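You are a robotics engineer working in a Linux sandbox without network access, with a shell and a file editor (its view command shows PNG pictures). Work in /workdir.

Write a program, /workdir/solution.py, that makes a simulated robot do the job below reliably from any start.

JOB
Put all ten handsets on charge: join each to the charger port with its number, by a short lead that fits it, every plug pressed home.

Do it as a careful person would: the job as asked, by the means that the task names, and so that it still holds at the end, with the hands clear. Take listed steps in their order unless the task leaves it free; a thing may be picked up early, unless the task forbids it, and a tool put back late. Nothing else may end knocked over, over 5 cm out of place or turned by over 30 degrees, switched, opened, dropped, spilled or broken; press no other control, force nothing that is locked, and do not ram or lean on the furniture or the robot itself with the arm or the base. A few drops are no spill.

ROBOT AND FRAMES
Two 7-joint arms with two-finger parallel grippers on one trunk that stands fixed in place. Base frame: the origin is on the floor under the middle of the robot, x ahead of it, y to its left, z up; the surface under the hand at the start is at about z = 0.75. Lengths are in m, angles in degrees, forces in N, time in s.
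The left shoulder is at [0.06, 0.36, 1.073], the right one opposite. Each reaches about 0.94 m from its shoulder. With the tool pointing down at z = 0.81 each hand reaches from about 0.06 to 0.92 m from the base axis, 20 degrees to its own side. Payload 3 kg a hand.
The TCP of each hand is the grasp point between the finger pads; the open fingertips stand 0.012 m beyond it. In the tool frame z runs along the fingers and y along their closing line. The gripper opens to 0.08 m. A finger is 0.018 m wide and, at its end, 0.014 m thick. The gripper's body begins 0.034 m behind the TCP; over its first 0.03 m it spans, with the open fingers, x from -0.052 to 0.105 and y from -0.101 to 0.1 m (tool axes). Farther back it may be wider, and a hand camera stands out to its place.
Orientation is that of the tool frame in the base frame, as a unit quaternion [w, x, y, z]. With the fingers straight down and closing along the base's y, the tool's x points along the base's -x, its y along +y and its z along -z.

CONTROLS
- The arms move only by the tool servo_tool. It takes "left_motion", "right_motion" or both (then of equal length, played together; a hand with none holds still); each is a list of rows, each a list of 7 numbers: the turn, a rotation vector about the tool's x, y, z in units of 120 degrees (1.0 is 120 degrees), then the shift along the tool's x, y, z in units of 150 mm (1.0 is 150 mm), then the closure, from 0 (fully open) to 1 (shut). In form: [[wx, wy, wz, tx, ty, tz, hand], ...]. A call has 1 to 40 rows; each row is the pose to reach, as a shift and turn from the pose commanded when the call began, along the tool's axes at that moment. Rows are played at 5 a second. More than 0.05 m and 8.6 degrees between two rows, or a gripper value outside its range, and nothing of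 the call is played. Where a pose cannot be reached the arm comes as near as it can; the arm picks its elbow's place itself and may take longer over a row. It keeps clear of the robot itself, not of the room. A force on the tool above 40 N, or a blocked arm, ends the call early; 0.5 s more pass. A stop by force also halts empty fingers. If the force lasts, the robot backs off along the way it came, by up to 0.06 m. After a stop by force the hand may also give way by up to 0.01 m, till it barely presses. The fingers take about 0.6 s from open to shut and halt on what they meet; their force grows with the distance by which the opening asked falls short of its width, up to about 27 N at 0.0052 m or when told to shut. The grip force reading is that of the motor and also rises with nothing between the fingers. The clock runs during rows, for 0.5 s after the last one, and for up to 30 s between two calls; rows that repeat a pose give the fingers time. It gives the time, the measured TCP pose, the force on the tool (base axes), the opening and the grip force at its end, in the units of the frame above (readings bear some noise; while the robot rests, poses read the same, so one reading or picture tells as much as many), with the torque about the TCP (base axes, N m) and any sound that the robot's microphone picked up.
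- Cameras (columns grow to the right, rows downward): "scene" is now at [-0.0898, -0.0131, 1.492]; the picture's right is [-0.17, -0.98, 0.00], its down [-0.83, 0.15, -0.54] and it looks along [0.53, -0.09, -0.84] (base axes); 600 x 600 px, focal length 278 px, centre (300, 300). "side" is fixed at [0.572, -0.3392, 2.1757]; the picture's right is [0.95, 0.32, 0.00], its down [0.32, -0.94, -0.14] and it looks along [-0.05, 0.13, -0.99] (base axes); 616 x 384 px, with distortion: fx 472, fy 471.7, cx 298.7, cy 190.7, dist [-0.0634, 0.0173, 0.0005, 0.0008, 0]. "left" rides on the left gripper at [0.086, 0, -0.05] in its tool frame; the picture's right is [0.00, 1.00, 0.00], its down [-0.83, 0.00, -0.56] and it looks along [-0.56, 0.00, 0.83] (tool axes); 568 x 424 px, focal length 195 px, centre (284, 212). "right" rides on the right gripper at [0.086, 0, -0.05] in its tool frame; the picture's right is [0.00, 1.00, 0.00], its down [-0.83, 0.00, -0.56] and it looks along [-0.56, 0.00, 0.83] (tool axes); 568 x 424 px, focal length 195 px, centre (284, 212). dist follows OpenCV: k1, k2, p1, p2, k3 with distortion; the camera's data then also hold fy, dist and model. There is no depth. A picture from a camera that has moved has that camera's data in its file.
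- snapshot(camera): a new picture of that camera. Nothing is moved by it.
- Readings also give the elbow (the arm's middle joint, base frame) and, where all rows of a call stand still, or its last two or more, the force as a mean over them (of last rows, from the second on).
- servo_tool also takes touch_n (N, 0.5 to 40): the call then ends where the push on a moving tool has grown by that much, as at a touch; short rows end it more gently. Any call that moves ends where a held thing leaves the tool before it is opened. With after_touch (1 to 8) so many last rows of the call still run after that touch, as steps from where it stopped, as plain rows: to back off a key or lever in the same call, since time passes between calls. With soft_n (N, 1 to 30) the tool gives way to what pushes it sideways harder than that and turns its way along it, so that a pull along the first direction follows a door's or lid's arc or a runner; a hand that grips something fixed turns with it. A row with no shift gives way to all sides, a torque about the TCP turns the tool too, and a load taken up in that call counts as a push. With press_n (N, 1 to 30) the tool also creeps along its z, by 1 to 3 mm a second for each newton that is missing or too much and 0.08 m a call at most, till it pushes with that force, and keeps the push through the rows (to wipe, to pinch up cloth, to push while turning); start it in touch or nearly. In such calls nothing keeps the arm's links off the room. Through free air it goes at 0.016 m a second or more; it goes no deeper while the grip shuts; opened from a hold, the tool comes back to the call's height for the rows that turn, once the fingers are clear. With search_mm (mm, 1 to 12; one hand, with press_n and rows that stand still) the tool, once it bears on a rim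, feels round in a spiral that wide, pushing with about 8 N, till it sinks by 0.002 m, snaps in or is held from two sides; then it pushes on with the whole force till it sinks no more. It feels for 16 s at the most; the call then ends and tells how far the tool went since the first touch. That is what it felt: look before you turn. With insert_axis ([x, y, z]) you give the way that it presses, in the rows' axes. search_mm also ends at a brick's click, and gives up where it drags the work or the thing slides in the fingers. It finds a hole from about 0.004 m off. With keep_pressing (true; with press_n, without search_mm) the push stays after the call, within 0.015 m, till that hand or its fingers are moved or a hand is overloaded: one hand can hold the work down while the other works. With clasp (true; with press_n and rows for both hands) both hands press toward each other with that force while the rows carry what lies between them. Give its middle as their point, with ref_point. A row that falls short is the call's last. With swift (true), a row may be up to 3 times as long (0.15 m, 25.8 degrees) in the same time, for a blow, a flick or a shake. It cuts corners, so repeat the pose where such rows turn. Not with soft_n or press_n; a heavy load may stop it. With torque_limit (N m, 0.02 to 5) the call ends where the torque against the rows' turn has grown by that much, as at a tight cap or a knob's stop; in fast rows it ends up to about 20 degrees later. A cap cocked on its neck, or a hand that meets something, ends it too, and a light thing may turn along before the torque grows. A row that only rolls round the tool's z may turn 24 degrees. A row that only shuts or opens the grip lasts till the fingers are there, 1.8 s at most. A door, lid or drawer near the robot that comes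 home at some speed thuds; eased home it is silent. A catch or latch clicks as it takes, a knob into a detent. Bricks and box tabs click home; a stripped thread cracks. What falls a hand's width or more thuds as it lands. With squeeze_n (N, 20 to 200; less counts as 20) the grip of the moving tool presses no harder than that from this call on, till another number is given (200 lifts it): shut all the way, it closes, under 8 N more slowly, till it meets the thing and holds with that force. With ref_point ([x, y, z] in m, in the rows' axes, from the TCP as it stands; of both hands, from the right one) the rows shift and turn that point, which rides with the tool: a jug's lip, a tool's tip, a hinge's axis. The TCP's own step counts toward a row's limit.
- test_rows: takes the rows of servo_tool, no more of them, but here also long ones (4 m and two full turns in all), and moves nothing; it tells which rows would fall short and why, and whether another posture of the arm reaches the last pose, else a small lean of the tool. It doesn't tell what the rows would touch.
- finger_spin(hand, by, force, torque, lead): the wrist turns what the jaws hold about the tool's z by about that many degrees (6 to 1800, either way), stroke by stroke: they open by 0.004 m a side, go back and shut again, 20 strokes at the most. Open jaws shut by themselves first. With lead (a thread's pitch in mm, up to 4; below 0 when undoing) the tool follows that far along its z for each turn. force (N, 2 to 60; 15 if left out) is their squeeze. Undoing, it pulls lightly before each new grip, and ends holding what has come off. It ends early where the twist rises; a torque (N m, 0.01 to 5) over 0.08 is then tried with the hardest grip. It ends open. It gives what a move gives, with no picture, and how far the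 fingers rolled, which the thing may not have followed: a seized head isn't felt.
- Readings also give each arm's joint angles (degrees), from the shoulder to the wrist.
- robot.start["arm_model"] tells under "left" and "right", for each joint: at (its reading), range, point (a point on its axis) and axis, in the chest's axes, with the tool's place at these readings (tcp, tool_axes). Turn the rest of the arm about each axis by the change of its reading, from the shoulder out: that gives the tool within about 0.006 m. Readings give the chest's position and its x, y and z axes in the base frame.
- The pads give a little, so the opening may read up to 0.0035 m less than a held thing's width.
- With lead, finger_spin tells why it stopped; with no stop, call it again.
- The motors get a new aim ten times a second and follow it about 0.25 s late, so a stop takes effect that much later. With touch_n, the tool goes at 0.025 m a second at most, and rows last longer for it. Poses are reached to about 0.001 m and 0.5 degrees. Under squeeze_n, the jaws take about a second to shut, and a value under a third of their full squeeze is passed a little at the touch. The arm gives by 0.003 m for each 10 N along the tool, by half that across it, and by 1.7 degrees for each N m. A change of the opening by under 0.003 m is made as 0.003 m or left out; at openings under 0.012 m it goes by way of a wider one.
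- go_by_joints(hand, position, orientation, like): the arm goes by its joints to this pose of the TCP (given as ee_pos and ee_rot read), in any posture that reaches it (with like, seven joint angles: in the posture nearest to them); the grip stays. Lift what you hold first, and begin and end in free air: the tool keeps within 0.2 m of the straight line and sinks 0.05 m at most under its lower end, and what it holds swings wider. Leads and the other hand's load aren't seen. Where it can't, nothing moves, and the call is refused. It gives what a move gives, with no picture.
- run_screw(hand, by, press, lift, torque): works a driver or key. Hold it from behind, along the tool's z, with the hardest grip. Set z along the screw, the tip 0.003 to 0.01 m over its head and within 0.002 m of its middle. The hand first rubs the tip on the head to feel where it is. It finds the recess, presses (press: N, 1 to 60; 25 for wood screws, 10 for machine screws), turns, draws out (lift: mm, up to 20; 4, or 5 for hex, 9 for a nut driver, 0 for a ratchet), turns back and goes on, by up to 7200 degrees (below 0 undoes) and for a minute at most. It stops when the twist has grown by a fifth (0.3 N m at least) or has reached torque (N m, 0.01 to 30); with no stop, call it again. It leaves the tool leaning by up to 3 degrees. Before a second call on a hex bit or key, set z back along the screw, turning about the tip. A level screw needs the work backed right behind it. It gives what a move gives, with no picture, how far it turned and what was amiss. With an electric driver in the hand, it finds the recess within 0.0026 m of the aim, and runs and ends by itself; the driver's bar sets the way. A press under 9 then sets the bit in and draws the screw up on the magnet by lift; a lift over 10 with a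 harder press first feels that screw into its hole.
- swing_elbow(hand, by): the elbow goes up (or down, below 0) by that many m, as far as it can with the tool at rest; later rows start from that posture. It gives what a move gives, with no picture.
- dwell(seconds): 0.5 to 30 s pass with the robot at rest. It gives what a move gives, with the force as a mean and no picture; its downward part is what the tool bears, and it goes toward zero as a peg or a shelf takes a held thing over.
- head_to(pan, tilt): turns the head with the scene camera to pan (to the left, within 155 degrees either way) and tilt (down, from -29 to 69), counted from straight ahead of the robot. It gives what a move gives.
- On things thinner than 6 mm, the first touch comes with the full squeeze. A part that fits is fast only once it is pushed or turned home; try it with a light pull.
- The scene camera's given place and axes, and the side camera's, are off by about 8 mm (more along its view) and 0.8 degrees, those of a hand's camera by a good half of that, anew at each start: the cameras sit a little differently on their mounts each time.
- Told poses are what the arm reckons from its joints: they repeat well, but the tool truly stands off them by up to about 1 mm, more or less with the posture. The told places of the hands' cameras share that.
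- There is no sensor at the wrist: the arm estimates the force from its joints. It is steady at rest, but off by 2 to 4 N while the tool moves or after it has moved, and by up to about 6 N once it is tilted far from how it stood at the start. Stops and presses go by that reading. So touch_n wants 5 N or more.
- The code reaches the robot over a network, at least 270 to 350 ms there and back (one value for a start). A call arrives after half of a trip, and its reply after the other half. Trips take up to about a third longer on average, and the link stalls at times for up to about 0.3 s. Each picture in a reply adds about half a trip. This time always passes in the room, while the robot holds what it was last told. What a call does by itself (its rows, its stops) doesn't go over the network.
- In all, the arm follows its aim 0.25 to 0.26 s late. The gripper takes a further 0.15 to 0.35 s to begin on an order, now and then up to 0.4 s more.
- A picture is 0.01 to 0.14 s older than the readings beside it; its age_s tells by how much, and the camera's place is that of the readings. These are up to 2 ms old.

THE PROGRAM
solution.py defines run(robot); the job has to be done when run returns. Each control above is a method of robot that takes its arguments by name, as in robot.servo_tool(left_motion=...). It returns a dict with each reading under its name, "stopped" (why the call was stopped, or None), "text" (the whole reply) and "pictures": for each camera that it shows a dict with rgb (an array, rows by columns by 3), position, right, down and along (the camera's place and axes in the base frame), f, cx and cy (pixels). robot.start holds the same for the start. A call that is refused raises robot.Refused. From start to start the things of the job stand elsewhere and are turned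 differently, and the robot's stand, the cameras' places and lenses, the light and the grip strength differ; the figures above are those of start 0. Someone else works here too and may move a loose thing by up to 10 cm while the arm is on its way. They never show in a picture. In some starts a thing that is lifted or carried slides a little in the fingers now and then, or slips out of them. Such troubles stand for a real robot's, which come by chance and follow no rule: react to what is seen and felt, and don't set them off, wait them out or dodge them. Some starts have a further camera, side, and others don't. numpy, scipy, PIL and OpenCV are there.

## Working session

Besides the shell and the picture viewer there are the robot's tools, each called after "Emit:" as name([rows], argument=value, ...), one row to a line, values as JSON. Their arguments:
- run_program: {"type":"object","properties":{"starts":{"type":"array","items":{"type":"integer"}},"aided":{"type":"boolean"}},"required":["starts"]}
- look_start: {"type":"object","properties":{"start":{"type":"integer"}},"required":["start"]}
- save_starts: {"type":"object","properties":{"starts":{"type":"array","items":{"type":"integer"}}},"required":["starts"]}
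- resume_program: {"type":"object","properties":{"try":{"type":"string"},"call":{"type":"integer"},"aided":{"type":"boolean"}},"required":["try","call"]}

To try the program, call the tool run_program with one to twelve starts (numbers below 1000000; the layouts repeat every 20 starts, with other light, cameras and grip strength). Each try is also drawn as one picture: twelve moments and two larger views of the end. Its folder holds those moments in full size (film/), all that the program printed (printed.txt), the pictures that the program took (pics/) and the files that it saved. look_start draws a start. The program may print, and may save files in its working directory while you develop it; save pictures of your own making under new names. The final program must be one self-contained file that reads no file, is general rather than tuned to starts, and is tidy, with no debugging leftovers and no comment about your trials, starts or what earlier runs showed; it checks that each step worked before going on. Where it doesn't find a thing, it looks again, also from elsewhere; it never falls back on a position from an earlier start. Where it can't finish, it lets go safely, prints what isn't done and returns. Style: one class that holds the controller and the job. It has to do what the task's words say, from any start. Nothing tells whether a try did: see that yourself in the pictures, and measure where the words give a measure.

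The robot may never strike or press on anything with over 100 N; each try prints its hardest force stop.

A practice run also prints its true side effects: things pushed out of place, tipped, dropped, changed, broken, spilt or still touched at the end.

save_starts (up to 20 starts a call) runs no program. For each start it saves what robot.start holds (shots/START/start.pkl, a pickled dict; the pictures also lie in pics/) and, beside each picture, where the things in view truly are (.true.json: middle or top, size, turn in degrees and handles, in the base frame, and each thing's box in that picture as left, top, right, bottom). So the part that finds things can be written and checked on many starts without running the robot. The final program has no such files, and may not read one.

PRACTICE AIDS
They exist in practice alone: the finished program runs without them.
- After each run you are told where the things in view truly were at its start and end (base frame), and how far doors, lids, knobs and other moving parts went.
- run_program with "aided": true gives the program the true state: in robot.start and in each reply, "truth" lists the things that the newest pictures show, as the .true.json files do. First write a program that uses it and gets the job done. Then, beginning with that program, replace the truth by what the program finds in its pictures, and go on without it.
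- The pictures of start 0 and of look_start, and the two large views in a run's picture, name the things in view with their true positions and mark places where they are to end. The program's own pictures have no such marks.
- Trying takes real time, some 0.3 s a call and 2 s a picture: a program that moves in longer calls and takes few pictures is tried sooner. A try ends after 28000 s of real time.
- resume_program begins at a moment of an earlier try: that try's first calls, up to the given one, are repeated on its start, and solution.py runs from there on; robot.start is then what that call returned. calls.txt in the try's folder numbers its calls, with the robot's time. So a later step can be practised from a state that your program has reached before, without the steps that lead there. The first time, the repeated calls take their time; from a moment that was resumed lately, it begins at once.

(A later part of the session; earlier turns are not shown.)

```bash
cd /workdir && ls && wc -l src/*.py && cat dev/mk.sh && cat dev/j4.py && cat dev/dbg.py
```

```text
__pycache__
dev
pics
runs
shots
solution.py
src
start0
tmp
  211 src/a_head.py
  279 src/b_vision.py
   69 src/c_kin.py
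  246 src/d_ctl.py
  627 src/e_job.py
    4 src/z_run.py
 1436 total
#!/bin/bash
# usage: dev/mk.sh dev/experiment.py [runs/X/sNNNN.pkl]  -> solution.py
cd /workdir; cat src/[a-y]_*.py dev/dbg.py $1 > solution.py
if [ -n "$2" ]; then python3 - "$2" <<'P'
import sys,base64,zlib
s=open('solution.py').read()
open('solution.py','w').write(s.replace('STATE = None','STATE = %r'%base64.b64encode(zlib.compress(open(sys.argv[1],'rb').read())).decode()))
P
fi
python3 -m py_compile solution.py

STATE = None
def verdict(j):
    """truth of standing plugs seen in the newest pictures"""
    T = [t for t in j.truth if 'plug' in t['name'] and t['centre'][2] > 0.775]
    out = []
    for t in sorted(T, key=lambda t: (-round(j.local(np.array(t['centre']))[1] / PITCH - .5), t['centre'][2])):
        u, v, z = j.local(np.array(t['centre']))
        out.append('%d%s:%d/%s' % (round(5.5 - v / PITCH), t['name'][0], round(z * 1000), t.get('tilt')))
    return ' '.join(out)
import builtins
def quiet(*a, **k):
    if not (a and str(a[0]).startswith('handset')): builtins.print(*a, **k)
def run(robot):
    j = Dbg(robot)
    globals()['print'] = quiet
    try:
        if STATE:
            import base64, zlib
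            vars(j).update(pickle.loads(zlib.decompress(base64.b64decode(STATE))))
        else:
            j.survey()
            j.log(j.origin, j.yaw, j.mount, [(s.colour, j.local(s.socket)) for s in j.slots])
        fails = 0
        for slot in j.order():
            if slot.ends_in == 2: continue
            j.limit = j.state['t'] + 600
            j.connect(slot)
            j.peek('right'); j.log('< VERDICT', verdict(j))
            fails += slot.ends_in < 2
            if fails > 0: break
        for hand in HANDS: j.park(hand)
        j.peek('scene'); j.log('< VERDICT', verdict(j))
        j.log('END')
        print([s.ends_in for s in j.slots], round(j.state['t']))
    except Exception:
        j.limit = 1e9
        traceback.print_exc(limit=-2)
        j.peek('left', 'right', 'scene')


import pickle, time, functools, traceback
def brief(a):
    if isinstance(a, Thing):
        if hasattr(a, 'score'): return '<%s %s%s %.2f (%.4f,%.4f) %d c%d>' % (a.colour[0], a.kind, ' edge' * a.on_edge, a.score, *a.face[:2], a.yaw, len(a.cable))
        if hasattr(a, 'number'): return '<slot %d>' % a.number
        if hasattr(a, 'along'): return '<held %s face %s w %.4f>' % (a.kind, np.round(a.face, 4), a.width)
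        return '<>'
    if isinstance(a, (list, tuple)): return '[' + ' '.join(map(brief, a)) + ']'
    if isinstance(a, np.ndarray):
        if a.shape == (3, 3): return 'R(yaw %d z %s)' % (np.degrees(np.arctan2(a[1, 0], a[0, 0])), np.round(a[:, 2], 2))
        return str(np.round(a, 4))
    if isinstance(a, float): return '%.3f' % a
    return '' if callable(a) else str(a)
class Dbg(ChargingJob):
    TRACED = 'survey scan look_closely pick fetch take_lead choose_plug hand_over press_home plug_in_wide find_free_end plug_in_small recover lay_anew lay_out seat_wide set_down inspect'.split()
    def __init__(s, robot):
        s.logf = open('log.txt', 'w'); s.n = 0; s.t0 = time.time(); s.stack = []; s.truth = []
        super().__init__(robot)
        for name in s.TRACED:
            if hasattr(s, name): setattr(s, name, s.traced(name, getattr(s, name)))
    def traced(s, name, f):
        def g(*a, **k):
            if name in ('plug_in_wide', 'plug_in_small', 'seat_wide', 'press_home'): s.save()
            s.log('>' * (len(s.stack) + 1), name, brief(a)); s.stack.append(name)
            try: r = f(*a, **k)
            except Setback as e:
                if not hasattr(e, 'seen'): e.seen = 1; s.log('!!! SETBACK in', name, e)
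                raise
            finally: s.stack.pop()
            if r is not None and r is not True or name in ('pick', 'hand_over'): s.log('<' * (len(s.stack) + 1), name, brief(r), brief(list(s.held.values())))
            return r
        return g
    def save(s):
        light = lambda p: Thing(**{**vars(p), 'plan': None})
        d = {k: getattr(s, k) for k in ('opening', 'held', 'mount', 'origin', 'yaw', 'slots')}
        d['loose'] = {z: [light(p) for p in P] for z, P in s.loose.items()}; d['arms'] = s.arms
        pickle.dump(d, open('s%04d.pkl' % s.n, 'wb'))
    def log(s, *a):
        with np.printoptions(precision=4, suppress=True, linewidth=200):
            print(*a, file=s.logf, flush=True)
    limit = 1e9
    def call(s, control, **kw):
        if s.state['t'] > s.limit: raise RuntimeError('too long')
        r = super().call(control, **kw); s.n += 1
        hs = [h for h in HANDS if h + '_motion' in kw or kw.get('hand') == h]
        txt = r.get('text', '')
        extra = [l.replace('tool went since the first touch','') for l in txt.split('\n') if 'heard' in l or 'first touch' in l or 'search' in l or 'short' in l[:60] or 'reach' in l[:80]]
        s.log('#%d t=%.1f r=%d %s' % (s.n, s.state['t'], time.time() - s.t0, control[:5]),
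              *['%s=%s' % (k[:5], len(v) if 'motion' in k else v) for k, v in kw.items() if k not in ('position', 'orientation', 'like', 'insert_axis')],
              *['| p=%s w=%.4f F=%s q=%s' % (s.state[h + '_ee_pos'], s.width(h), s.state[h + '_force'], np.round(s.state[h + '_joint angles']).astype(int).tolist()) for h in hs],
              'STOP ' + r['stopped'].replace('stopped in row','').replace('; the commanded pose is now the measured one','').replace('it sank and bears again, or is held from two sides','sank') if r.get('stopped') else '', *extra)
        if r.get('truth'): s.truth = r['truth']
        return r
    PEEK = False
    def move(s, ways, **k):
        super().move(ways, **k)
        if s.PEEK and any(0.001 < s.width(h) < 0.02 for h in HANDS) and not all(len(w) == 1 and np.allclose(w[0][0], s.pose(h)[0], atol=0.002) and s.opening[h] == 0 and not s.held[h] for h, w in ways.items()) and s.stack[-1] in s.PEEK:
            s.peek('scene', *[h for h in HANDS if s.pose(h)[0][2] < 1.2])
    def press_home(s, hand, hole, yaw):
        s.peek(hand); return super().press_home(hand, hole, yaw)
    def peek(s, *cams):
        for c in cams:
            r = s.call('snapshot', camera=c)
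            T = [t for t in r.get('truth') or [] if t['centre'][2] > 0.758 and 'plug' in t['name'] and s.PEEK]
            if T: s.log('    TRUTH', *['%s %s y%s t%s;' % (t['name'][:7], t['centre'], t.get('yaw'), t.get('tilt')) for t in T])
    def look(s, hand):
        v = super().look(hand)
        pickle.dump(dict(vars(v), rgb=None, clear=int(v.clear[:, 100].sum()), tag=s.stack[-1] if s.stack else '', mount=s.mount[hand], origin=s.origin, yaw=s.yaw, truth=s.truth), open('v%04d.pkl' % s.n, 'wb'))
        return v
```

```bash
cd /workdir && cat src/a_head.py src/b_vision.py
```

```text
"""Put ten handsets on charge, each joined to the charger port with its number.

A lead is fetched to the clear strip in front of the charger. Each of its plugs is then picked up by one
hand, passed to the other so that it points along the fingers, and pressed home. Lengths are in m.
"""
import re
from contextlib import suppress
from itertools import takewhile
from types import SimpleNamespace as Thing

import cv2
import numpy as np
from scipy.optimize import least_squares
from scipy.spatial.transform import Rotation

HANDS = ('left', 'right')
OTHER = {'left': 'right', 'right': 'left'}
SIDE = {'left': 1, 'right': -1}
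X, Y, Z = np.eye(3)

TABLE = 0.75                    # height of the table top
COUNT, PITCH = 10, 0.038        # ports and rack slots, both numbered from the left
PORT_Z = 0.779                  # height of the charger's top
SOCKET_BACK = 0.077             # the handsets' sockets lie this far behind the ports
SOCKET_Z = {'white': 0.902, 'black': 0.874}     # by the colour of the lead that fits
HOLES = {'wide': (0.0125, 0.005), 'white': (0.009, 0.004), 'black': (0.0036, 0.0036)}     # along x and y

# Plugs: length, width and thickness of the body, then of the metal tip.
PLUGS = {'wide': (0.024, 0.016, 0.008, 0.009, 0.012, 0.0045),
         'white': (0.021, 0.012, 0.0065, 0.007, 0.0083, 0.0025),
         'black': (0.024, 0.011, 0.008, 0.009, 0.003, 0.003)}

# Degrees by which a plug may have slipped round between the pads, and twisted, in the order that they are tried.
ATTEMPTS = {'wide': ((0, 0), (8, 0), (-6, 0), (0, 0), (16, 0), (4, 0)),
            'white': ((0, 0), (-8, 0), (8, 0), (-16, 0), (16, 0), (0, 12), (0, -12)),
            'black': ((0, 0), (9, 0), (-9, 0), (18, 0), (-18, 0))}
TIP_LEVER = 0.028               # from the pads' middle to the tip of a plug that points along the fingers

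COLOURS = ('white', 'black')
CABLE_STEP = 0.005

# The bench as seen from the middle of the row of ports (x back, y left, z from the floor), and boxes on it.
FRONT, BACK, RIGHT, LEFT = -0.191, 0.268, -0.505, 0.48
STATION = np.array([[[-0.028, -0.216, 0], [0.022, 0.216, PORT_Z]],          # charger
                    [[0.025, -0.211, 0], [0.13, 0.211, 0.757]],             # rack's foot
                    [[0.03, -0.195, 0], [0.13, 0.195, 0.812]],              # rack
                    [[0.04, -0.18, 0], [0.114, 0.18, 0.904]]])              # handsets
WALLS = np.array([[[BACK, -2, 0], [2, 2, 3]], [[-2, -2, 0], [2, RIGHT, 3]], [[FRONT, LEFT + 0.04, 0], [2, 2, 0.95]]])
STANDING_PLUGS = np.array([[[-0.01, -0.178, 0], [0.01, 0.178, 0.815]], [[0.068, -0.178, 0], [0.086, 0.178, 0.935]]])
# Zones of the bench: the hand that looks, its camera's place and lean, and two corners.
ZONES = {'left back': ('left', (0.075, 0.29, 1.0), 0, (0.02, 0.05), (BACK, LEFT)),
         'left front': ('left', (-0.06, 0.29, 1.01), -20, (FRONT, 0.1), (0.09, LEFT)),
         'right back': ('right', (0.075, -0.29, 1.0), 0, (0.02, RIGHT), (BACK, -0.05)),
         'right front': ('right', (-0.06, -0.29, 1.01), -20, (FRONT, RIGHT), (0.09, -0.1)),
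         'front': ('right', (-0.1, 0.1, 1.02), -20, (FRONT, -0.15), (-0.02, 0.36))}
# Where there is room to take a plug however it points: on both sides of the station, and before it.
ROOMY = np.array([[[0.03, -0.37, 0], [0.1, -0.29, 1]], [[-0.1, 0.29, 0], [0.1, 0.35, 1]],
                  [[-0.125, -0.06, 0], [-0.1, 0.2, 1]]])
CORD = -0.228                   # the charger's own cord runs back along this line
STRIP = -0.115                  # the middle of the clear strip before the charger
HIGH = 1.06                     # an empty hand passes over everything at this height
CARRY = 1.09                    # a lead hangs clear of the table from this height

OPEN, PINCH = 0.08, 0.032
PORT_LEAN = 20                  # over a port, the wrist leans away from the rack by so many degrees
GRIP_AHEAD = 0.002              # a plug is picked up with the pads' middle this far ahead of its body
HAND_BOXES = np.array([[[-0.03, -0.102, -0.092], [0.03, 0.102, -0.034]],    # body, in the tool frame
                       [[-0.052, -0.03, -0.09], [-0.03, 0.03, -0.045]],     # its back
                       [[0.03, -0.02, -0.085], [0.11, 0.02, -0.04]],        # camera
                       [[-0.05, -0.05, -0.33], [0.05, 0.05, -0.092]]])      # wrist
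CAMERA_AT = np.array([0.086, 0.0, -0.05])       # a hand's camera, in its tool frame
MOUNT_SPREAD = np.array([0.005, 0.005, 0.008, 0.008, 0.008, 0.008])     # how far it may be off, in m and radians
PADS_AT = np.array([[-0.0046, -0.0476, 0.0048], [-0.0046, 0.0476, 0.0048]])     # the open fingers' dark pads


# ---------------------------------------------------------------- geometry

def unit(v):
    v = np.asarray(v, float)
    return v / np.linalg.norm(v)


def wound(degrees, middle=0):
    """The same angle, within half a turn of middle."""
    return (degrees - middle + 180) % 360 - 180 + middle


def heading(degrees):
    return np.array([np.cos(np.radians(degrees)), np.sin(np.radians(degrees)), 0.0])


def frame(z, x):
    """The tool orientation with the fingers along z and the camera's side toward x."""
    z = unit(z)
    x = unit(np.asarray(x, float) - z * np.dot(x, z))
    return np.column_stack([x, np.cross(z, x), z])


def angle_between(R, S):
    return np.degrees(np.arccos(np.clip((np.trace(R.T @ S) - 1) / 2, -1, 1)))


def grid(*axes):
    return np.stack(np.meshgrid(*axes, indexing='ij'), -1).reshape(-1, len(axes))


def tool(yaw, lean=0.0):
    """Fingers down with the camera's side toward the heading yaw; lean tips the wrist toward that side."""
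    side = heading(yaw)
    return frame(-Z * np.cos(np.radians(lean)) - side * np.sin(np.radians(lean)), side)


def camera_pose(eye, yaw, lean):
    R = tool(yaw, lean)
    return np.asarray(eye, float) - R @ CAMERA_AT, R


def pinch_pose(point, yaw, lean):
    """The pose with the fingertips just over the table on both sides of a point."""
    R = tool(yaw, lean)
    p = np.r_[point[:2], 0] - R[:, 2] * 0.008
    return at_height((p, R), TABLE + 0.0012 - 0.012 * R[2, 2] + 0.009 * abs(R[2, 0]))


def taking_way(pose, held):
    """The way of the hand that takes a plug over from one at this pose. It comes in with its camera's side
    foremost, so that the cable leaves it on that side. A wide plug is taken by its flats."""
    p, R = pose
    along, wide = R[:, 0], held.kind == 'wide'
    crosswise = wide and by_edges('wide', held.width)
    camera, aside = (-np.sign(R[0, 1]) * R[:, 1], 0.045) if crosswise else (R[:, 2], 0.02)
    lean = np.radians(PORT_LEAN * wide)
    S = frame(along * np.cos(lean) - camera * np.sin(lean), camera)
    take = p + R @ held.face - along * PLUGS[held.kind][0] / 2 - S[:, 2] * 0.012
    return [(take - along * 0.09 - camera * aside, S), (take - along * 0.012 - camera * aside, S, 0.025),
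            (take - along * 0.012, S, 0.012), (take, S, 0.005)]


def wide_hold(deeper=0.0):
    """How a wide plug sits in the fingers that have taken it over."""
    along = X * np.sin(np.radians(PORT_LEAN)) + Z * np.cos(np.radians(PORT_LEAN))
    return Thing(kind='wide', along=along, face=Z * 0.012 + along * (0.012 - deeper), width=PLUGS['wide'][2])


def upright(held, face, yaw, slip=0):
    """The pose that holds a plug tip down, with its face at this point and the camera toward yaw, if the plug has
    slipped round between the pads by so many degrees."""
    pads, turn = Z * 0.006, Rotation.from_rotvec(Y * np.radians(slip))
    R = tool(yaw, np.degrees(np.arctan2(held.along[0], held.along[2])) + slip)
    return face - R @ (pads + turn.apply(held.face - pads)), R


def holds(kind, opening):
    """Whether fingers at this opening can be holding the body of a plug of this kind."""
    _, width, thick, *_ = PLUGS[kind]
    return thick - 0.0016 < opening < np.hypot(width, thick) + 0.0004


def by_edges(kind, opening):
    """Whether fingers at this opening hold a plug by its narrow edges rather than by its flats."""
    _, width, thick, *_ = PLUGS[kind]
    return opening > (width + thick) / 2 - 0.0006


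def pinch_at(point, yaw, half, side=0, skew=0, lean=0, lift=0):
    """A grip on something of this half width that lies along yaw on the bench. Side 180 has the camera behind;
    with a lift, the fingertips stay over any cables that lie there."""
    askew = np.radians(abs(skew))
    reach = max(half + 0.0045, 0.0052 / np.cos(askew)) + 0.009 * np.tan(askew)
    return Thing(pose=raised(pinch_pose(point, yaw + side + skew, lean), lift), opening=min(2 * reach, OPEN),
                 side=side, lean=lean, lift=lift, across=heading(yaw + 90), half=half)


def cheapest(options, surcharge):
    """The cost and the rest of that option (cost, ...) which costs least with its surcharge. That is slow to work
    out, so it is asked for only where it can matter."""
    best = np.inf, None
    for cost, *rest in sorted(options, key=lambda option: option[0]):
        if cost >= best[0]:
            break
        best = min(best, (cost + surcharge(*rest), rest), key=lambda option: option[0])
    return best


def turned(pose, point, axis, degrees):
    turn = Rotation.from_rotvec(unit(axis) * np.radians(degrees)).as_matrix()
    return point + turn @ (pose[0] - point), turn @ pose[1]


def raised(pose, by):
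    return pose[0] + Z * by, pose[1]


def at_height(pose, z):
    return raised(pose, z - pose[0][2])


def box_points(low, high, spacing=0.02):
    return grid(*[np.linspace(a, b, int((b - a) / spacing) + 2) for a, b in zip(low, high)])


def gap(points, boxes):
    """The least distance from the points to the boxes; below 0 where a point lies inside one."""
    beyond = np.maximum(boxes[:, None, 0] - points, points - boxes[:, None, 1])
    return (np.linalg.norm(np.maximum(beyond, 0), axis=2) + np.minimum(beyond.max(2), 0)).min(initial=1.0)


def hidden(eye, points, boxes):
    """Which points lie behind one of the boxes, as seen from eye."""
    ends = (boxes[:, :, None] - eye) / (points - eye + 1e-9)
    return (ends.min(1).max(2).clip(0) < ends.max(1).min(2).clip(max=1)).any(0)

# ---------------------------------------------------------------- vision

def project(view, points):
    q = (np.asarray(points) - view.p) @ view.R
    return q[..., :2] / np.maximum(q[..., 2:], 1e-3) * view.f + view.c


def remounted(view, mount):
    """The view as it truly is, given its camera's shift and turn from the told place."""
    p, R = view.told
    return Thing(**{**vars(view), 'p': p + R @ mount[:3], 'R': R @ Rotation.from_rotvec(mount[3:]).as_matrix()})


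def sample(image, pixels, border=0):
    flat = np.asarray(pixels, np.float32).reshape(-1, 2)
    padded = np.resize(flat, (-(-len(flat) // 1024), 1024, 2))
    values = cv2.remap(image, padded, None, cv2.INTER_LINEAR, borderValue=(border,) * 4)
    return values.reshape(-1, *image.shape[2:])[:len(flat)].reshape(pixels.shape[:-1] + image.shape[2:])


def find_pads(rgb):
    """Pixel centres of the two dark finger pads against a plain ground, or None."""
    grey = cv2.GaussianBlur(rgb.astype(np.float32).mean(2), (0, 0), 0.7)
    top, blobs, square = 245, [], np.ones((5, 5))
    for left, right in ((120, 250), (318, 448)):
        window = grey[top:372, left:right]
        smooth = cv2.blur(window, (15, 15))
        core = np.unravel_index(smooth.argmin(), smooth.shape)
        dark = window < 0.6 * smooth[core] + 0.4 * np.median(window)
        labels = cv2.connectedComponents(cv2.morphologyEx(dark.astype(np.uint8), cv2.MORPH_OPEN, square))[1]
        blob = cv2.morphologyEx((labels == labels[core]).astype(np.uint8), cv2.MORPH_CLOSE, square)
        rows, columns = np.nonzero(blob)
        blobs.append((columns.mean() + left, rows.mean() + top, len(rows)))
    (u0, v0, n0), (u1, v1, n1) = blobs
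    sound = abs(v0 - v1) < 6 and abs(n0 - n1) < 0.15 * n0 and 0.033 < n0 / (u1 - u0) ** 2 < 0.056
    return np.array([[u0, v0], [u1, v1]]) if sound else None


def plan_view(view, low, high, z, step):
    """The picture laid flat on the plane at height z: rows run along x, columns along y."""
    xs, ys = np.arange(low[0], high[0], step), np.arange(low[1], high[1], step)
    points = grid(xs, ys, [z]).reshape(len(xs), len(ys), 3)
    pixels = project(view, points).astype(np.float32)
    rgb = cv2.remap(view.rgb, pixels, None, cv2.INTER_CUBIC)
    seen = cv2.remap(view.clear, pixels, None, cv2.INTER_NEAREST) > 0
    return Thing(rgb=rgb, seen=seen, points=points, low=np.array(low[:2], float), step=step, eye=view.p)


def at(plan, image, points, border=0):
    return sample(image, ((points[..., :2] - plan.low) / plan.step)[..., ::-1], border)


def mark_leads(plan):
    """Give the plan its marks: how white, how black and how unlike the table each point is."""
    rgb = plan.rgb.copy()
    rgb[~plan.seen] = np.median(rgb[plan.seen], 0)
    scale = plan.step / 0.002
    ground = cv2.medianBlur(cv2.resize(rgb, None, fx=scale, fy=scale, interpolation=cv2.INTER_AREA), 29)
    ground = np.log(cv2.resize(ground.astype(np.float32), rgb.shape[1::-1]) + 8)
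    change = np.log(cv2.GaussianBlur(rgb.astype(np.float32), (0, 0), 0.6) + 8) - ground
    bluer = change[..., 2] - change[..., :2].mean(2)
    black = np.clip((np.clip(bluer, 0, 0.3) * 0.8 - change.mean(2) - 0.3) / 0.45, 0, 1)
    light = np.clip((change[..., 2] + 0.2) / 0.2, 0, 1)
    reach = np.ones((round(0.025 / plan.step) | 1,) * 2)
    peak = cv2.dilate(cv2.GaussianBlur(bluer * light * plan.seen, (0, 0), 0.0012 / plan.step), reach)
    neutral = np.clip((bluer / np.clip(cv2.blur(peak, reach.shape), 0.09, 0.3) - 0.25) / 0.5, 0, 1)
    white = neutral * light
    plan.marks = np.dstack([white, black, np.maximum(neutral, black)]) * plan.seen[..., None].astype(np.float32)
    plan.anything = plan.marks[..., 2].copy()
    plan.thick = cv2.morphologyEx(plan.anything, cv2.MORPH_OPEN, cv2.getStructuringElement(cv2.MORPH_ELLIPSE, (7, 7)))


def plug_pattern(kind, on_edge, colour):
    """Sample points (along, across; from the middle of the body) and their weight for each mark. Seen aslant, a
    plug shows its sides: so also how far each point then moves outward, and how high over the middle it lies."""
    length, width, thick, tip, tip_width, tip_thick = np.array(PLUGS[kind]) * 1000
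    if on_edge:
        width, thick, tip_width, tip_thick = thick, width, tip_thick, tip_width
    end, half, tip_half, own = length / 2, width / 2, tip_width / 2, COLOURS.index(colour)

    def band(u0, u1, v0, v1, mark, weight, spread, lift=(0, 0)):
        us = np.linspace(u0, u1, max(2, round((u1 - u0) / 3.5) + 1))
        vs = np.linspace(v0, v1, max(2, round((v1 - v0) / 2.5) + 1))
        points = grid(us, np.r_[-vs, vs])
        weights = np.tile(np.eye(3)[mark] * weight / len(points), (len(points), 1))
        return points / 1000, weights, np.sign(points) * spread / 2000, np.ones_like(points) * lift / 2000

    parts = [band(1 - end, end - 1, 0.5, half - 0.7, own, 0.35, (0, 0), (thick, thick)),
             band(1 - end, end - 1, half - 2, half - 0.7, own, 0.3, (0, thick), (thick, 0)),
             band(0.7 - end, 2.5 - end, 0.5, half - 0.7, own, 0.08, (thick, 0)),
             band(-end - 22, -end - 1, 0.1, 0.7, own, 0.15, (0, 0)),
             band(end + 1, end + tip - 0.7, 0.1, max(tip_half - 1, 0.3), 2, 0.12, (tip_thick, 0)),
             band(-end, end, half + 0.7, half + 3, own, -0.6, (0, thick)),
             band(-end - 6, -end - 0.7, 3.5, max(half, 5), own, -0.3, (thick, 0)),
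             band(-end - 22, -end - 8, 4.5, 7, own, -0.1, (0, 0)),
             band(end + tip + 0.7, end + tip + 4, 0.1, half, own, -0.25, (tip_thick, 0)),
             band(end + 0.7, end + tip, tip_half + 1.5, half + 2, own, -0.1, (thick, tip_thick))]
    return [np.vstack(column) for column in zip(*parts)]


def placed(poses, offsets):
    """Where points given along and across a thing lie, for each of its poses (x, y, heading in degrees)."""
    c, s = np.cos(np.radians(poses[:, 2:])), np.sin(np.radians(poses[:, 2:]))
    u, v = offsets[..., 0], offsets[..., 1]
    return np.stack([poses[:, :1] + c * u - s * v, poses[:, 1:2] + s * u + c * v], -1)


def shapes_of(colours):
    return [(kind, on_edge, colour) for colour in colours for kind in (colour, 'wide') for on_edge in (False, True)]


def find_plugs(plan, shapes, least=0.5):
    """The plugs of these shapes (kind, on edge, colour) in a marked plan, best match first."""
    found = []
    stride, size = round(0.003 / plan.step), round(0.005 / plan.step) | 1
    for kind, on_edge, colour in shapes:
        offsets, weights, spread, lift = plug_pattern(kind, on_edge, colour)
        height = PLUGS[kind][1 if on_edge else 2] / 2

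        def rate(poses):
            slant = (poses[:, :2] - plan.eye[:2]) / (plan.eye[2] - TABLE)
            own_slant = placed(np.c_[0 * slant, -poses[:, 2]], slant[:, None])
            points = placed(poses, offsets + spread * np.abs(own_slant) + lift * own_slant)
            points = points + slant[:, None] * (height + TABLE - plan.points[0, 0, 2])
            return at(plan, plan.marks, points).reshape(len(poses), -1) @ weights.ravel()

        solid = cv2.blur(plan.marks[..., COLOURS.index(colour)], (size, size))[::stride, ::stride]
        seeds = plan.points[::stride, ::stride][solid > 0.55][:1500, :2]
        if not len(seeds):
            continue
        poses = [np.c_[seeds, np.full(len(seeds), yaw)] for yaw in range(0, 360, 15)]
        poses, scores = np.vstack(poses), np.concatenate([rate(p) for p in poses])
        for _ in range(16):
            if not len(poses) or scores.max() < least - 0.15:
                break
            pose = poses[scores.argmax()]
            far = np.linalg.norm(poses[:, :2] - pose[:2], axis=1) > 0.008
            poses, scores = poses[far], scores[far]
            trials = [pose, pose + [0, 0, 180]]
            for reach in (1.5, 1.5, 0.7, 0.3):
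                moves = grid(*[np.arange(-2, 3)] * 3) * [0.001, 0.001, 3] * reach
                trials = [(t + moves)[rate(t + moves).argmax()] for t in trials]
            results = rate(np.array(trials))
            x, y, yaw = trials[results.argmax()]
            middle = np.array([x, y, TABLE + height])
            found.append(Thing(kind=kind, on_edge=on_edge, colour=colour, score=results.max(), yaw=yaw % 360,
                               middle=middle, face=middle + heading(yaw) * PLUGS[kind][0] / 2, plan=plan))
    kept = []
    for plug in sorted(found, key=lambda p: -p.score):
        if plug.score > least and all(np.linalg.norm(plug.middle - k.middle) > 0.011 for k in kept):
            plug.cable = follow_cable(plan, plug)
            kept.append(plug)
    return kept


def follow_cable(plan, plug):
    """Poses (x, y, heading) every CABLE_STEP along the cable from a plug's rear, as far as it can be followed."""
    mark = np.ascontiguousarray(plan.marks[..., COLOURS.index(plug.colour)])
    ahead = np.arange(1, 7) * 0.002
    line, flanks = grid(ahead, [0]), grid(ahead, [-0.005, 0.005])
    rear = plug.middle - heading(plug.yaw) * (PLUGS[plug.kind][0] / 2 + 0.004)
    pose, path, misses = np.array([*rear[:2], plug.yaw + 180]), [], 0
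    bends = np.arange(-30, 31, 5)
    while len(path) < 56 and misses < 3:
        poses = pose + np.outer(bends, [0, 0, 1])
        scores = at(plan, mark, placed(poses, line)).mean(1) - 0.5 * at(plan, mark, placed(poses, flanks)).mean(1)
        best = (scores - 0.004 * np.abs(bends)).argmax()
        pose = poses[best] + heading(poses[best, 2]) * CABLE_STEP
        misses = misses + 1 if scores[best] < 0.22 else 0
        path.append(pose)
    return np.reshape(path[:len(path) - misses], (-1, 3))


def course(plug):
    """Points on the bench along a plug and its cable."""
    points = np.vstack([plug.face[:2], plug.middle[:2], plug.cable[:, :2]])
    return np.c_[points, np.full(len(points), TABLE)]


def covered(plug):
    """The points at which a cable of the other colour passes over a plug's lead."""
    points, own = course(plug)[1:], COLOURS.index(plug.colour)
    points = np.vstack([points[:-1] + np.diff(points, axis=0) * share for share in np.arange(0, 1, 0.2)] + [points])
    marks = at(plug.plan, plug.plan.marks, points)
    return points[marks[:, 1 - own] - marks[:, own] > 0.5]


def contact(plug, other):
    """Over what length two plugs' cables run together: much for the ends of one lead, a little where leads cross."""
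    return CABLE_STEP * (distances(course(plug), course(other)) < 0.005).sum()


def distances(points, others):
    """How far each point lies from the nearest of the others, seen from above."""
    return np.linalg.norm(points[:, None, :2] - others[:, :2], axis=2).min(1, initial=1.0)


def clutter(plan, grip):
    """How much lies under the open fingers at a grip, or between them beside what they are to take."""
    p, R = grip.pose
    across = np.arange(0.0005, grip.opening / 2 + 0.018, 0.001)
    offsets = grid(np.arange(-0.011, 0.0115, 0.001), np.r_[-across[::-1], across], [0.008])
    own = (abs(offsets[:, 1]) < grip.opening / 2 + 0.001) & (abs(offsets @ R.T @ grip.across) < grip.half + 0.005)
    marks = (at(plan, plan.thick if grip.lift else plan.anything, p + offsets @ R.T) * ~own).reshape(23, -1)
    return 14 * max(0, cv2.blur(marks, (4, 4)).max() - 0.4) + np.clip(marks - 0.3, 0, 1).sum() / 31


def table_likeness(plan):
    """1 where the plan is about as light and as yellow as the table, 0 where it is far darker or greyer."""
    log = np.log(cv2.GaussianBlur(plan.rgb.astype(np.float32), (0, 0), 1.0) + 8)
    light, yellow = log.mean(2), log[..., :2].mean(2) - log[..., 2]
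    ahead = plan.seen & (np.abs(plan.points[..., :2] - [0.48, -0.1]) < [0.2, 0.35]).all(2)
    table = ahead & (light > np.median(light[ahead]))
    return np.minimum(np.clip((light - np.median(light[table]) + 0.8) / 0.35, 0, 1),
                      np.clip((yellow - np.median(yellow[table]) + 0.18) / 0.1, 0, 1))


def find_charger(view):
    """Rough (x, y, heading in degrees) of the middle of the row of ports: a dark bar on the light table."""
    plan = plan_view(view, (0.1, -0.7), (0.9, 0.5), (TABLE + PORT_Z) / 2, 0.002)
    light = table_likeness(plan)
    end = PITCH * (COUNT - 1) / 2 + 0.025
    along, deep = np.linspace(-end + 0.01, end - 0.01, 16), [-0.02, -0.008, 0.004]
    pairs = [(grid([-0.045, -0.034], along), grid([-0.022, 0.008], along))]
    pairs += [(grid(deep, [s * (end + 0.006), s * (end + 0.03)]), grid(deep, [s * (end - 0.006), s * (end - 0.03)]))
              for s in (-1, 1)]

    def rate(poses):
        steps = np.array([at(plan, light, placed(poses, outer)).mean(1) - at(plan, light, placed(poses, inner)).mean(1)
                          for outer, inner in pairs])
        return steps.min(0) + 0.5 * steps.mean(0)

    poses = grid(np.arange(0.3, 0.7, 0.006), np.arange(-0.35, 0.15, 0.008), np.arange(-12, 13, 3))
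    poses = poses[rate(poses).argmax()] + grid(*[np.arange(-4, 5)] * 3) * [0.0015, 0.002, 0.5]
    scores = rate(poses)
    return poses[scores.argmax()] if scores.max() > 0.7 else None


def hole_plan(view, low, high, z, kind):
    """A plan whose score tells how much darker a hole of this kind would be there than each of its four sides."""
    plan = plan_view(view, low, high, z, 0.0004)
    light = np.log(plan.rgb.max(2).astype(np.float32) + 12)
    half_x, half_y = np.array(HOLES[kind]) / 2
    x, y = np.meshgrid(*[np.arange(-24, 25) * plan.step] * 2, indexing='ij')

    def mean(area):
        return cv2.filter2D(light, -1, area.astype(np.float32) / area.sum())

    sides = [mean((s * u > a) & (s * u < a + 0.0016) & (np.abs(v) < b))
             for u, v, a, b in ((x, y, half_x, 0.7 * half_y), (y, x, half_y, 0.8 * half_x)) for s in (-1, 1)]
    inside = mean((np.abs(x) < half_x - 0.0004) & (np.abs(y) < half_y - 0.0005))
    score = 0.6 * np.min(sides, 0) + 0.4 * np.mean(sides, 0) - inside
    plan.score = cv2.GaussianBlur(score, (0, 0), 1.5) * plan.seen
    return plan


def best_hole(plan, point, reach):
    """The best scoring point of a hole plan within reach of point, and its score (0 on the window's border)."""
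    offsets = grid(*[np.linspace(-reach, reach, 41)] * 2)
    scores = at(plan, plan.score, point[:2] + offsets)
    offset = offsets[scores.argmax()]
    return np.r_[point[:2] + offset, plan.points[0, 0, 2]], scores.max() * (np.abs(offset).max() < reach)


def port_row():
    return np.c_[np.zeros(COUNT), PITCH * ((COUNT - 1) / 2 - np.arange(COUNT))]


def find_ports(view, rough):
    """Sightings (index, point) of the charger's ports near a rough (x, y, heading)."""
    plan = hole_plan(view, rough[:2] - [0.08, 0.22], rough[:2] + [0.08, 0.22], PORT_Z, 'wide')
    blurred = cv2.GaussianBlur(np.clip(plan.score, 0, 0.3), (0, 0), 2)
    poses = rough + grid(np.arange(-0.012, 0.0125, 0.001), np.arange(-0.018, 0.0185, 0.001), np.arange(-5, 5.1, 0.25))
    rows = placed(poses, port_row())
    row = rows[at(plan, blurred, rows).sum(1).argmax()]
    holes = [best_hole(plan, point, 0.003) for point in row]
    return [(i, point) for i, (point, score) in enumerate(holes) if score > 0.08]
```

```bash
cd /workdir && cat src/c_kin.py src/d_ctl.py
```

```text
# ---------------------------------------------------------------- arms

HAND_POINTS = np.vstack([box_points(*box) for box in HAND_BOXES])


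def finger_points(opening):
    return grid([-0.009, 0.009], np.outer([-1, 1], opening / 2 + np.array([0, 0.016])).ravel(), [-0.03, -0.01, 0.012])


def arm_chain(model, chest, side):
    axes = np.array(model['axis'], float)
    return Thing(side=side, at=np.radians(model['at']), limits=np.array(model['range'], float),
                 points=np.array(model['point']) + chest, axes=axes / np.linalg.norm(axes, axis=1)[:, None],
                 tcp=np.array(model['tcp']) + chest, R=np.array(model['tool_axes'], float).T)


def forward(arm, q):
    """The tool's pose, and each joint's point and axis, at the joint angles q (radians)."""
    R, t, points, axes = np.eye(3), np.zeros(3), [], []
    for point, axis, change in zip(arm.points, arm.axes, q - arm.at):
        points.append(R @ point + t)
        axes.append(R @ axis)
        R = R @ cv2.Rodrigues(axis * change)[0]
        t = points[-1] - R @ point
    return R @ arm.tcp + t, R @ arm.R, np.array(points), np.array(axes)


def swing(arm, p):
    """How far the arm is swung toward the other one when its tool is at p, in degrees."""
    return np.degrees(np.arctan2(arm.side * (arm.points[0, 1] - p[1]), p[0] - arm.points[0, 0]))


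def tilt_and_yaw(arm, pose):
    """The tool's tilt (a rotation vector) and its camera's heading, wound the way that the wrist must wind."""
    p, R = pose
    tilt = Rotation.align_vectors([R[:, 2]], [-Z])[0]
    x, y, _ = tilt.inv().apply(R[:, 0])
    return np.r_[tilt.as_rotvec(), wound(np.degrees(np.arctan2(y, x)), arm.side * (135 - swing(arm, p)))]


def posture(arm, pose):
    """The elbow-up joint angles (degrees) and joint points for a tool pose, or None where there are none."""
    p, R = pose
    swung = swing(arm, p)
    q = np.radians([0.8 * swung, 0, 0.2 * swung, 130, 0, 55, arm.side * tilt_and_yaw(arm, pose)[3] - 180 + swung])
    for _ in range(25):
        tcp, axes_now, points, axes = forward(arm, q)
        miss = np.r_[p - tcp, 0.3 * cv2.Rodrigues(R @ axes_now.T)[0].ravel()]
        if np.linalg.norm(miss) < 5e-4:
            return wound(np.degrees(q), arm.limits.mean(1)), points
        J = np.vstack([np.cross(axes, tcp - points).T, 0.3 * axes.T])
        step = J.T @ np.linalg.solve(J @ J.T + 2e-4 * np.eye(6), miss)
        q = q + step * min(1, 0.4 / np.abs(step).max())
    return None


def route(arm, start, via, end, step=0.046):
    """Evenly spaced poses from start through the points via to end, turning the way that the wrist allows."""
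    points = np.array([start[0], *via, end[0]])
    gone = np.r_[0, np.cumsum(np.linalg.norm(np.diff(points, axis=0), axis=1))]
    first, last = tilt_and_yaw(arm, start), tilt_and_yaw(arm, end)
    degrees = np.linalg.norm(np.r_[np.degrees(last - first)[:3], last[3] - first[3]])
    way = []
    for share in np.linspace(0, 1, int(max(gone[-1] / step, degrees / 7.6)) + 2)[1:]:
        *tilt, yaw = first + (last - first) * share
        way.append((np.array([np.interp(share * gone[-1], gone, column) for column in points.T]),
                    Rotation.from_rotvec(tilt).as_matrix() @ tool(yaw)))
    return way


class Setback(Exception):
    """A step didn't work; the job may try it again."""


class Refusal(Setback):
    """The robot refused a call, and nothing has moved."""


class ChargingJob:
    """The controller of both arms, and the job that they do."""

    def __init__(self, robot):
        self.robot = robot
        self.state = dict(robot.start)
        chest = np.array(self.state['chest position'])
        self.arms = {hand: arm_chain(self.state['arm_model'][hand], chest, SIDE[hand]) for hand in HANDS}
        self.opening = {hand: OPEN for hand in HANDS}
        self.held = {hand: None for hand in HANDS}
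        self.mount = {hand: np.zeros(6) for hand in HANDS}      # each camera's true place, less the told one
        self.origin, self.yaw = np.zeros(3), 0.0                # of the station's frame
        self.slots = []
        self.snaps = 0                                          # how many were heard so far
        self.loose = {}                                         # plugs by the zone that they were last seen in
        self.changed = set(ZONES)                               # zones that want a new look
        self.tried = []                                         # (plug, pose) of grips that came to nothing

    # ------------------------------------------------------------ controller

    def call(self, control, **arguments):
        try:
            reply = getattr(self.robot, control)(**arguments)
        except self.robot.Refused as refusal:
            raise Refusal(refusal) from refusal
        self.state.update(reply)
        self.snaps += sum('snap' in line for line in reply['text'].splitlines() if line.startswith('heard'))
        return reply

    def pose(self, hand):
        w, x, y, z = self.state[hand + '_ee_rot']
        return np.array(self.state[hand + '_ee_pos'], float), Rotation.from_quat([x, y, z, w]).as_matrix()

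    def width(self, hand):
        return self.state[hand + '_gripper_width']

    def row(self, hand, p, R):
        p0, R0 = self.pose(hand)
        spin = np.degrees(Rotation.from_matrix(R0.T @ R).as_rotvec()) / 120
        return [float(v) for v in (*spin, *(R0.T @ (p - p0) / 0.15), 1 - self.opening[hand] / OPEN)]

    def trace(self, hand, way):
        """One pose for each row along straight lines through the poses of way."""
        poses = [self.pose(hand)]
        for p, R, *slow in way:
            p0, R0 = poses[-1]
            spin = Rotation.from_matrix(R0.T @ R).as_rotvec()
            count = int(max(np.linalg.norm(p - p0) / min([0.047, *slow]), angle_between(R0, R) / 8.3)) + 1
            poses += [(p0 + (p - p0) * i / count, R0 @ Rotation.from_rotvec(spin * i / count).as_matrix())
                      for i in range(1, count + 1)]
        return poses[1:]

    def move(self, ways, strict=True, **guard):
        """Move each hand through its poses (p, R), or (p, R, length of a row) for a slower stretch."""
        traces = {hand: self.trace(hand, way) for hand, way in ways.items()}
        length = max(map(len, traces.values()))
        traces = {hand: poses + poses[-1:] * (length - len(poses)) for hand, poses in traces.items()}
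        while length:
            count = min(length, 40)
            for hand, poses in traces.items():
                beyond = [angle_between(self.pose(hand)[1], R) > 160 for _, R in poses[:count]]
                count = max(1, beyond.index(True)) if any(beyond) else count
            self.play({hand: poses[:count] for hand, poses in traces.items()}, **guard)
            for hand, poses in traces.items():
                if not self.stands_at(hand, poses[count - 1]):
                    self.play({hand: self.trace(hand, [(*poses[count - 1], 0.03)])[:40]}, **guard)
                if not self.stands_at(hand, poses[count - 1]):
                    if strict:
                        raise Setback(f'the {hand} hand fell short of its aim')
                    return
            traces, length = {hand: poses[count:] for hand, poses in traces.items()}, length - count

    def play(self, traces, **guard):
        reply = self.call('servo_tool', **guard, **{hand + '_motion': [self.row(hand, *pose) for pose in poses]
                                                    for hand, poses in traces.items()})
        if reply['stopped']:
            raise Setback(reply['stopped'])

    def stands_at(self, hand, pose):
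        p, R = self.pose(hand)
        return np.linalg.norm(p - pose[0]) < 0.02 and angle_between(R, pose[1]) < 6

    def grip(self, hand, opening):
        self.opening[hand] = opening
        self.move({hand: [self.pose(hand)]})
        return self.width(hand)

    def within_reach(self, hand, pose):
        """The pose, or the nearest one that the arm can take toward the middle of its reach."""
        outward = (pose[0] - self.arms[hand].points[0]) * [1, 1, 0]
        poses = ((pose[0] + (0.5 * unit(outward) - outward) * share, pose[1]) for share in np.arange(0, 0.7, 0.05))
        return next((near for near in poses if self.strain(hand, near) < 0.6), pose)

    def above(self, hand, pose):
        """The poses that lead up from this one to where the hand is over everything, with room to turn."""
        top = pose if pose[0][2] > HIGH - 0.01 else self.within_reach(hand, at_height(pose, HIGH))
        u, v, z = self.local(top[0])
        poses = [pose, top, (self.place(min(u, BACK - 0.14), max(v, RIGHT + 0.14), z), pose[1])]
        return [pose] + [now for before, now in zip(poses, poses[1:]) if np.linalg.norm(now[0] - before[0]) > 0.01]

    def swing_to(self, hand, pose):
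        """Go to a pose through free air by the joints, which also brings the elbow up."""
        found = posture(self.arms[hand], pose)
        x, y, z, w = Rotation.from_matrix(pose[1]).as_quat().tolist()
        try:
            reply = self.call('go_by_joints', hand=hand, position=pose[0].tolist(), orientation=[w, x, y, z],
                              **({'like': found[0].tolist()} if found else {}))
            if reply['stopped']:
                raise Setback(reply['stopped'])
        except Refusal:
            self.move({hand: route(self.arms[hand], self.pose(hand), [], pose)})

    def park(self, hand):
        pose = np.array([0.36, SIDE[hand] * 0.4, 1.4]), tool(SIDE[hand] * 130)
        if np.linalg.norm(self.pose(hand)[0] - pose[0]) > 0.03:
            self.move({hand: self.above(hand, self.pose(hand))[1:]}, strict=False)
            self.swing_to(hand, pose)

    def raise_elbow(self, hand):
        """Long turns of the wrist let the elbow sag aside; on the next way down or up it would swing right round."""
        found = posture(self.arms[hand], self.pose(hand))
        if found and found[0][1] < 20 and abs(self.state[hand + '_joint angles'][2] - found[0][2]) > 20:
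            self.swing_to(hand, self.pose(hand))

    def travel(self, hand, pose):
        """Bring an empty hand to a pose: up, over everything, and down. A long way goes by the joints, unless
        their arc would meet the back wall."""
        self.park(OTHER[hand])
        rise, descent = self.above(hand, self.pose(hand)), self.above(hand, pose)[::-1]
        across = route(self.arms[hand], rise[-1], [], descent[0])
        ends = self.local(np.array([rise[-1][0], descent[0][0]]))
        swings = len(across) > 8 and (ends[:, 0].min() < 0.03 or np.ptp(ends[:, 1]) < 0.2)
        self.move({hand: rise[1:] + ([] if swings else across)})
        if swings:
            self.swing_to(hand, descent[0])
        self.raise_elbow(hand)
        self.move({hand: descent[1:]})

    def look(self, hand):
        picture = self.call('snapshot', camera=hand)['pictures'][hand]
        told = np.array(picture['position']), np.column_stack([picture['right'], picture['down'], picture['along']])
        view = remounted(Thing(rgb=picture['rgb'], f=picture['f'], c=np.array([picture['cx'], picture['cy']]) - 0.5,
                               told=told, hand=hand, tool=self.pose(hand)), self.mount[hand])
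        p, R = view.tool
        fingertips = project(view, p + R @ [0.011, 0, 0.013])[1]
        view.clear = np.zeros(view.rgb.shape[:2], np.uint8)
        view.clear[2:int(fingertips) - 2, 2:-2] = 1
        return view

    # ------------------------------------------------------------ the station

    def place(self, u, v, z):
        """A point of the station's frame, in the base frame."""
        return self.origin + heading(self.yaw) * u + heading(self.yaw + 90) * v + Z * z

    def local(self, points):
        return (points - self.origin) @ np.column_stack([heading(self.yaw), heading(self.yaw + 90), Z])

    def sight_pads(self):
        """Where each camera sees its own finger pads, held up before the wall."""
        sightings = {}
        for x, z, lean in ((0.36, 1.33, 0), (0.4, 1.4, 20), (0.33, 1.25, -15)):
            hands = [hand for hand in HANDS if hand not in sightings]
            if hands:
                poses = {hand: (np.array([x, SIDE[hand] * 0.36, z]), tool(180, lean)) for hand in hands}
                self.move({hand: route(self.arms[hand], self.pose(hand), [], poses[hand]) for hand in hands})
            for hand in hands:
                view = self.look(hand)
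                pixels = find_pads(view.rgb)
                if pixels is not None:
                    sightings[hand] = view, pixels
        return list(sightings.values())

    def calibrate(self, pads, ports):
        """Fit the cameras' mounts and the station's frame to the sightings of pads and ports."""
        def misses(x):
            mounts = dict(zip(HANDS, x[3:].reshape(2, 6)))
            row = np.c_[placed(x[None, :3], port_row())[0], np.full(COUNT, PORT_Z)]
            parts = [mount / MOUNT_SPREAD for mount in mounts.values()]
            parts += [(project(remounted(view, mounts[view.hand]), view.tool[0] + PADS_AT @ view.tool[1].T) - pixels) / 0.4
                      for view, pixels in pads]
            parts += [(project(remounted(view, mounts[view.hand]), row[indices]) - pixels) / 0.5
                      for view, indices, pixels in ports]
            return np.concatenate([part.ravel() for part in parts])

        x = np.r_[self.origin[:2], self.yaw, self.mount['left'], self.mount['right']]
        x = least_squares(misses, x, loss='soft_l1', x_scale=np.r_[0.01, 0.01, 1, MOUNT_SPREAD, MOUNT_SPREAD]).x
        self.origin, self.yaw, self.mount = np.r_[x[:2], 0], x[2], dict(zip(HANDS, x[3:].reshape(2, 6)))

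    def locate_charger(self):
        for eye in ((0.42, -0.12, 1.15), (0.4, -0.03, 1.18), (0.44, -0.22, 1.2)):
            self.move({'right': route(self.arms['right'], self.pose('right'), [], camera_pose(eye, 180, -20))})
            rough = find_charger(self.look('right'))
            if rough is not None:
                self.origin, self.yaw = np.r_[rough[:2], 0], rough[2]
                return
        raise Setback('the charger was not found')

    def survey(self):
        """Find the station, its ports and the handsets' sockets, and true up the cameras on the way."""
        pads = self.sight_pads()
        self.calibrate(pads, [])
        self.locate_charger()
        views, ports = [], []
        for hand in ('right', 'left'):
            side = SIDE[hand]
            for v, yaw in ((-0.11, 180), (0, 180), (0, 110), (0.12, 180)):
                pose = self.within_reach(hand, camera_pose(self.place(0.03, side * v, 1.025), side * yaw, -15))
                if views and views[-1].hand == hand:
                    self.move({hand: [pose]}, strict=False)
                else:
                    self.travel(hand, pose)
                view = self.look(hand)
                near = [(i, p) for i, p in find_ports(view, np.r_[self.origin[:2], self.yaw]) if abs(p - view.p)[1] < 0.16]
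                if len(near) > 3:
                    ports.append((view, [i for i, _ in near], project(view, [p for _, p in near])))
                views.append(view)
        if len({i for _, indices, _ in ports for i in indices}) < COUNT:
            raise Setback('not all ports were found')
        self.calibrate(pads, ports)
        views = [remounted(view, self.mount[view.hand]) for view in views]
        self.slots = [self.find_slot(views, index, v) for index, (_, v) in enumerate(port_row())]

    def find_slot(self, views, index, v):
        """A port, the socket of the handset with its number, and the colour of the lead that fits that socket."""
        about, options = self.place(SOCKET_BACK, v, 0), []
        for colour in COLOURS:
            holes = [best_hole(hole_plan(view, about - 0.02, about + 0.02, SOCKET_Z[colour], colour), about, 0.005)
                     for view in views if abs(view.p - about)[1] < 0.11]
            holes = [(point, score) for point, score in holes if score > 0.2]
            if holes:
                options.append((sum(score for _, score in holes), colour, np.median([p for p, _ in holes], 0)))
        if not options:
            raise Setback(f'the socket of handset {index + 1} was not found')
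        _, colour, socket = max(options, key=lambda option: option[0])
        return Thing(number=index + 1, v=v, port=self.place(0, v, PORT_Z), socket=socket, colour=colour, ends_in=0)
```

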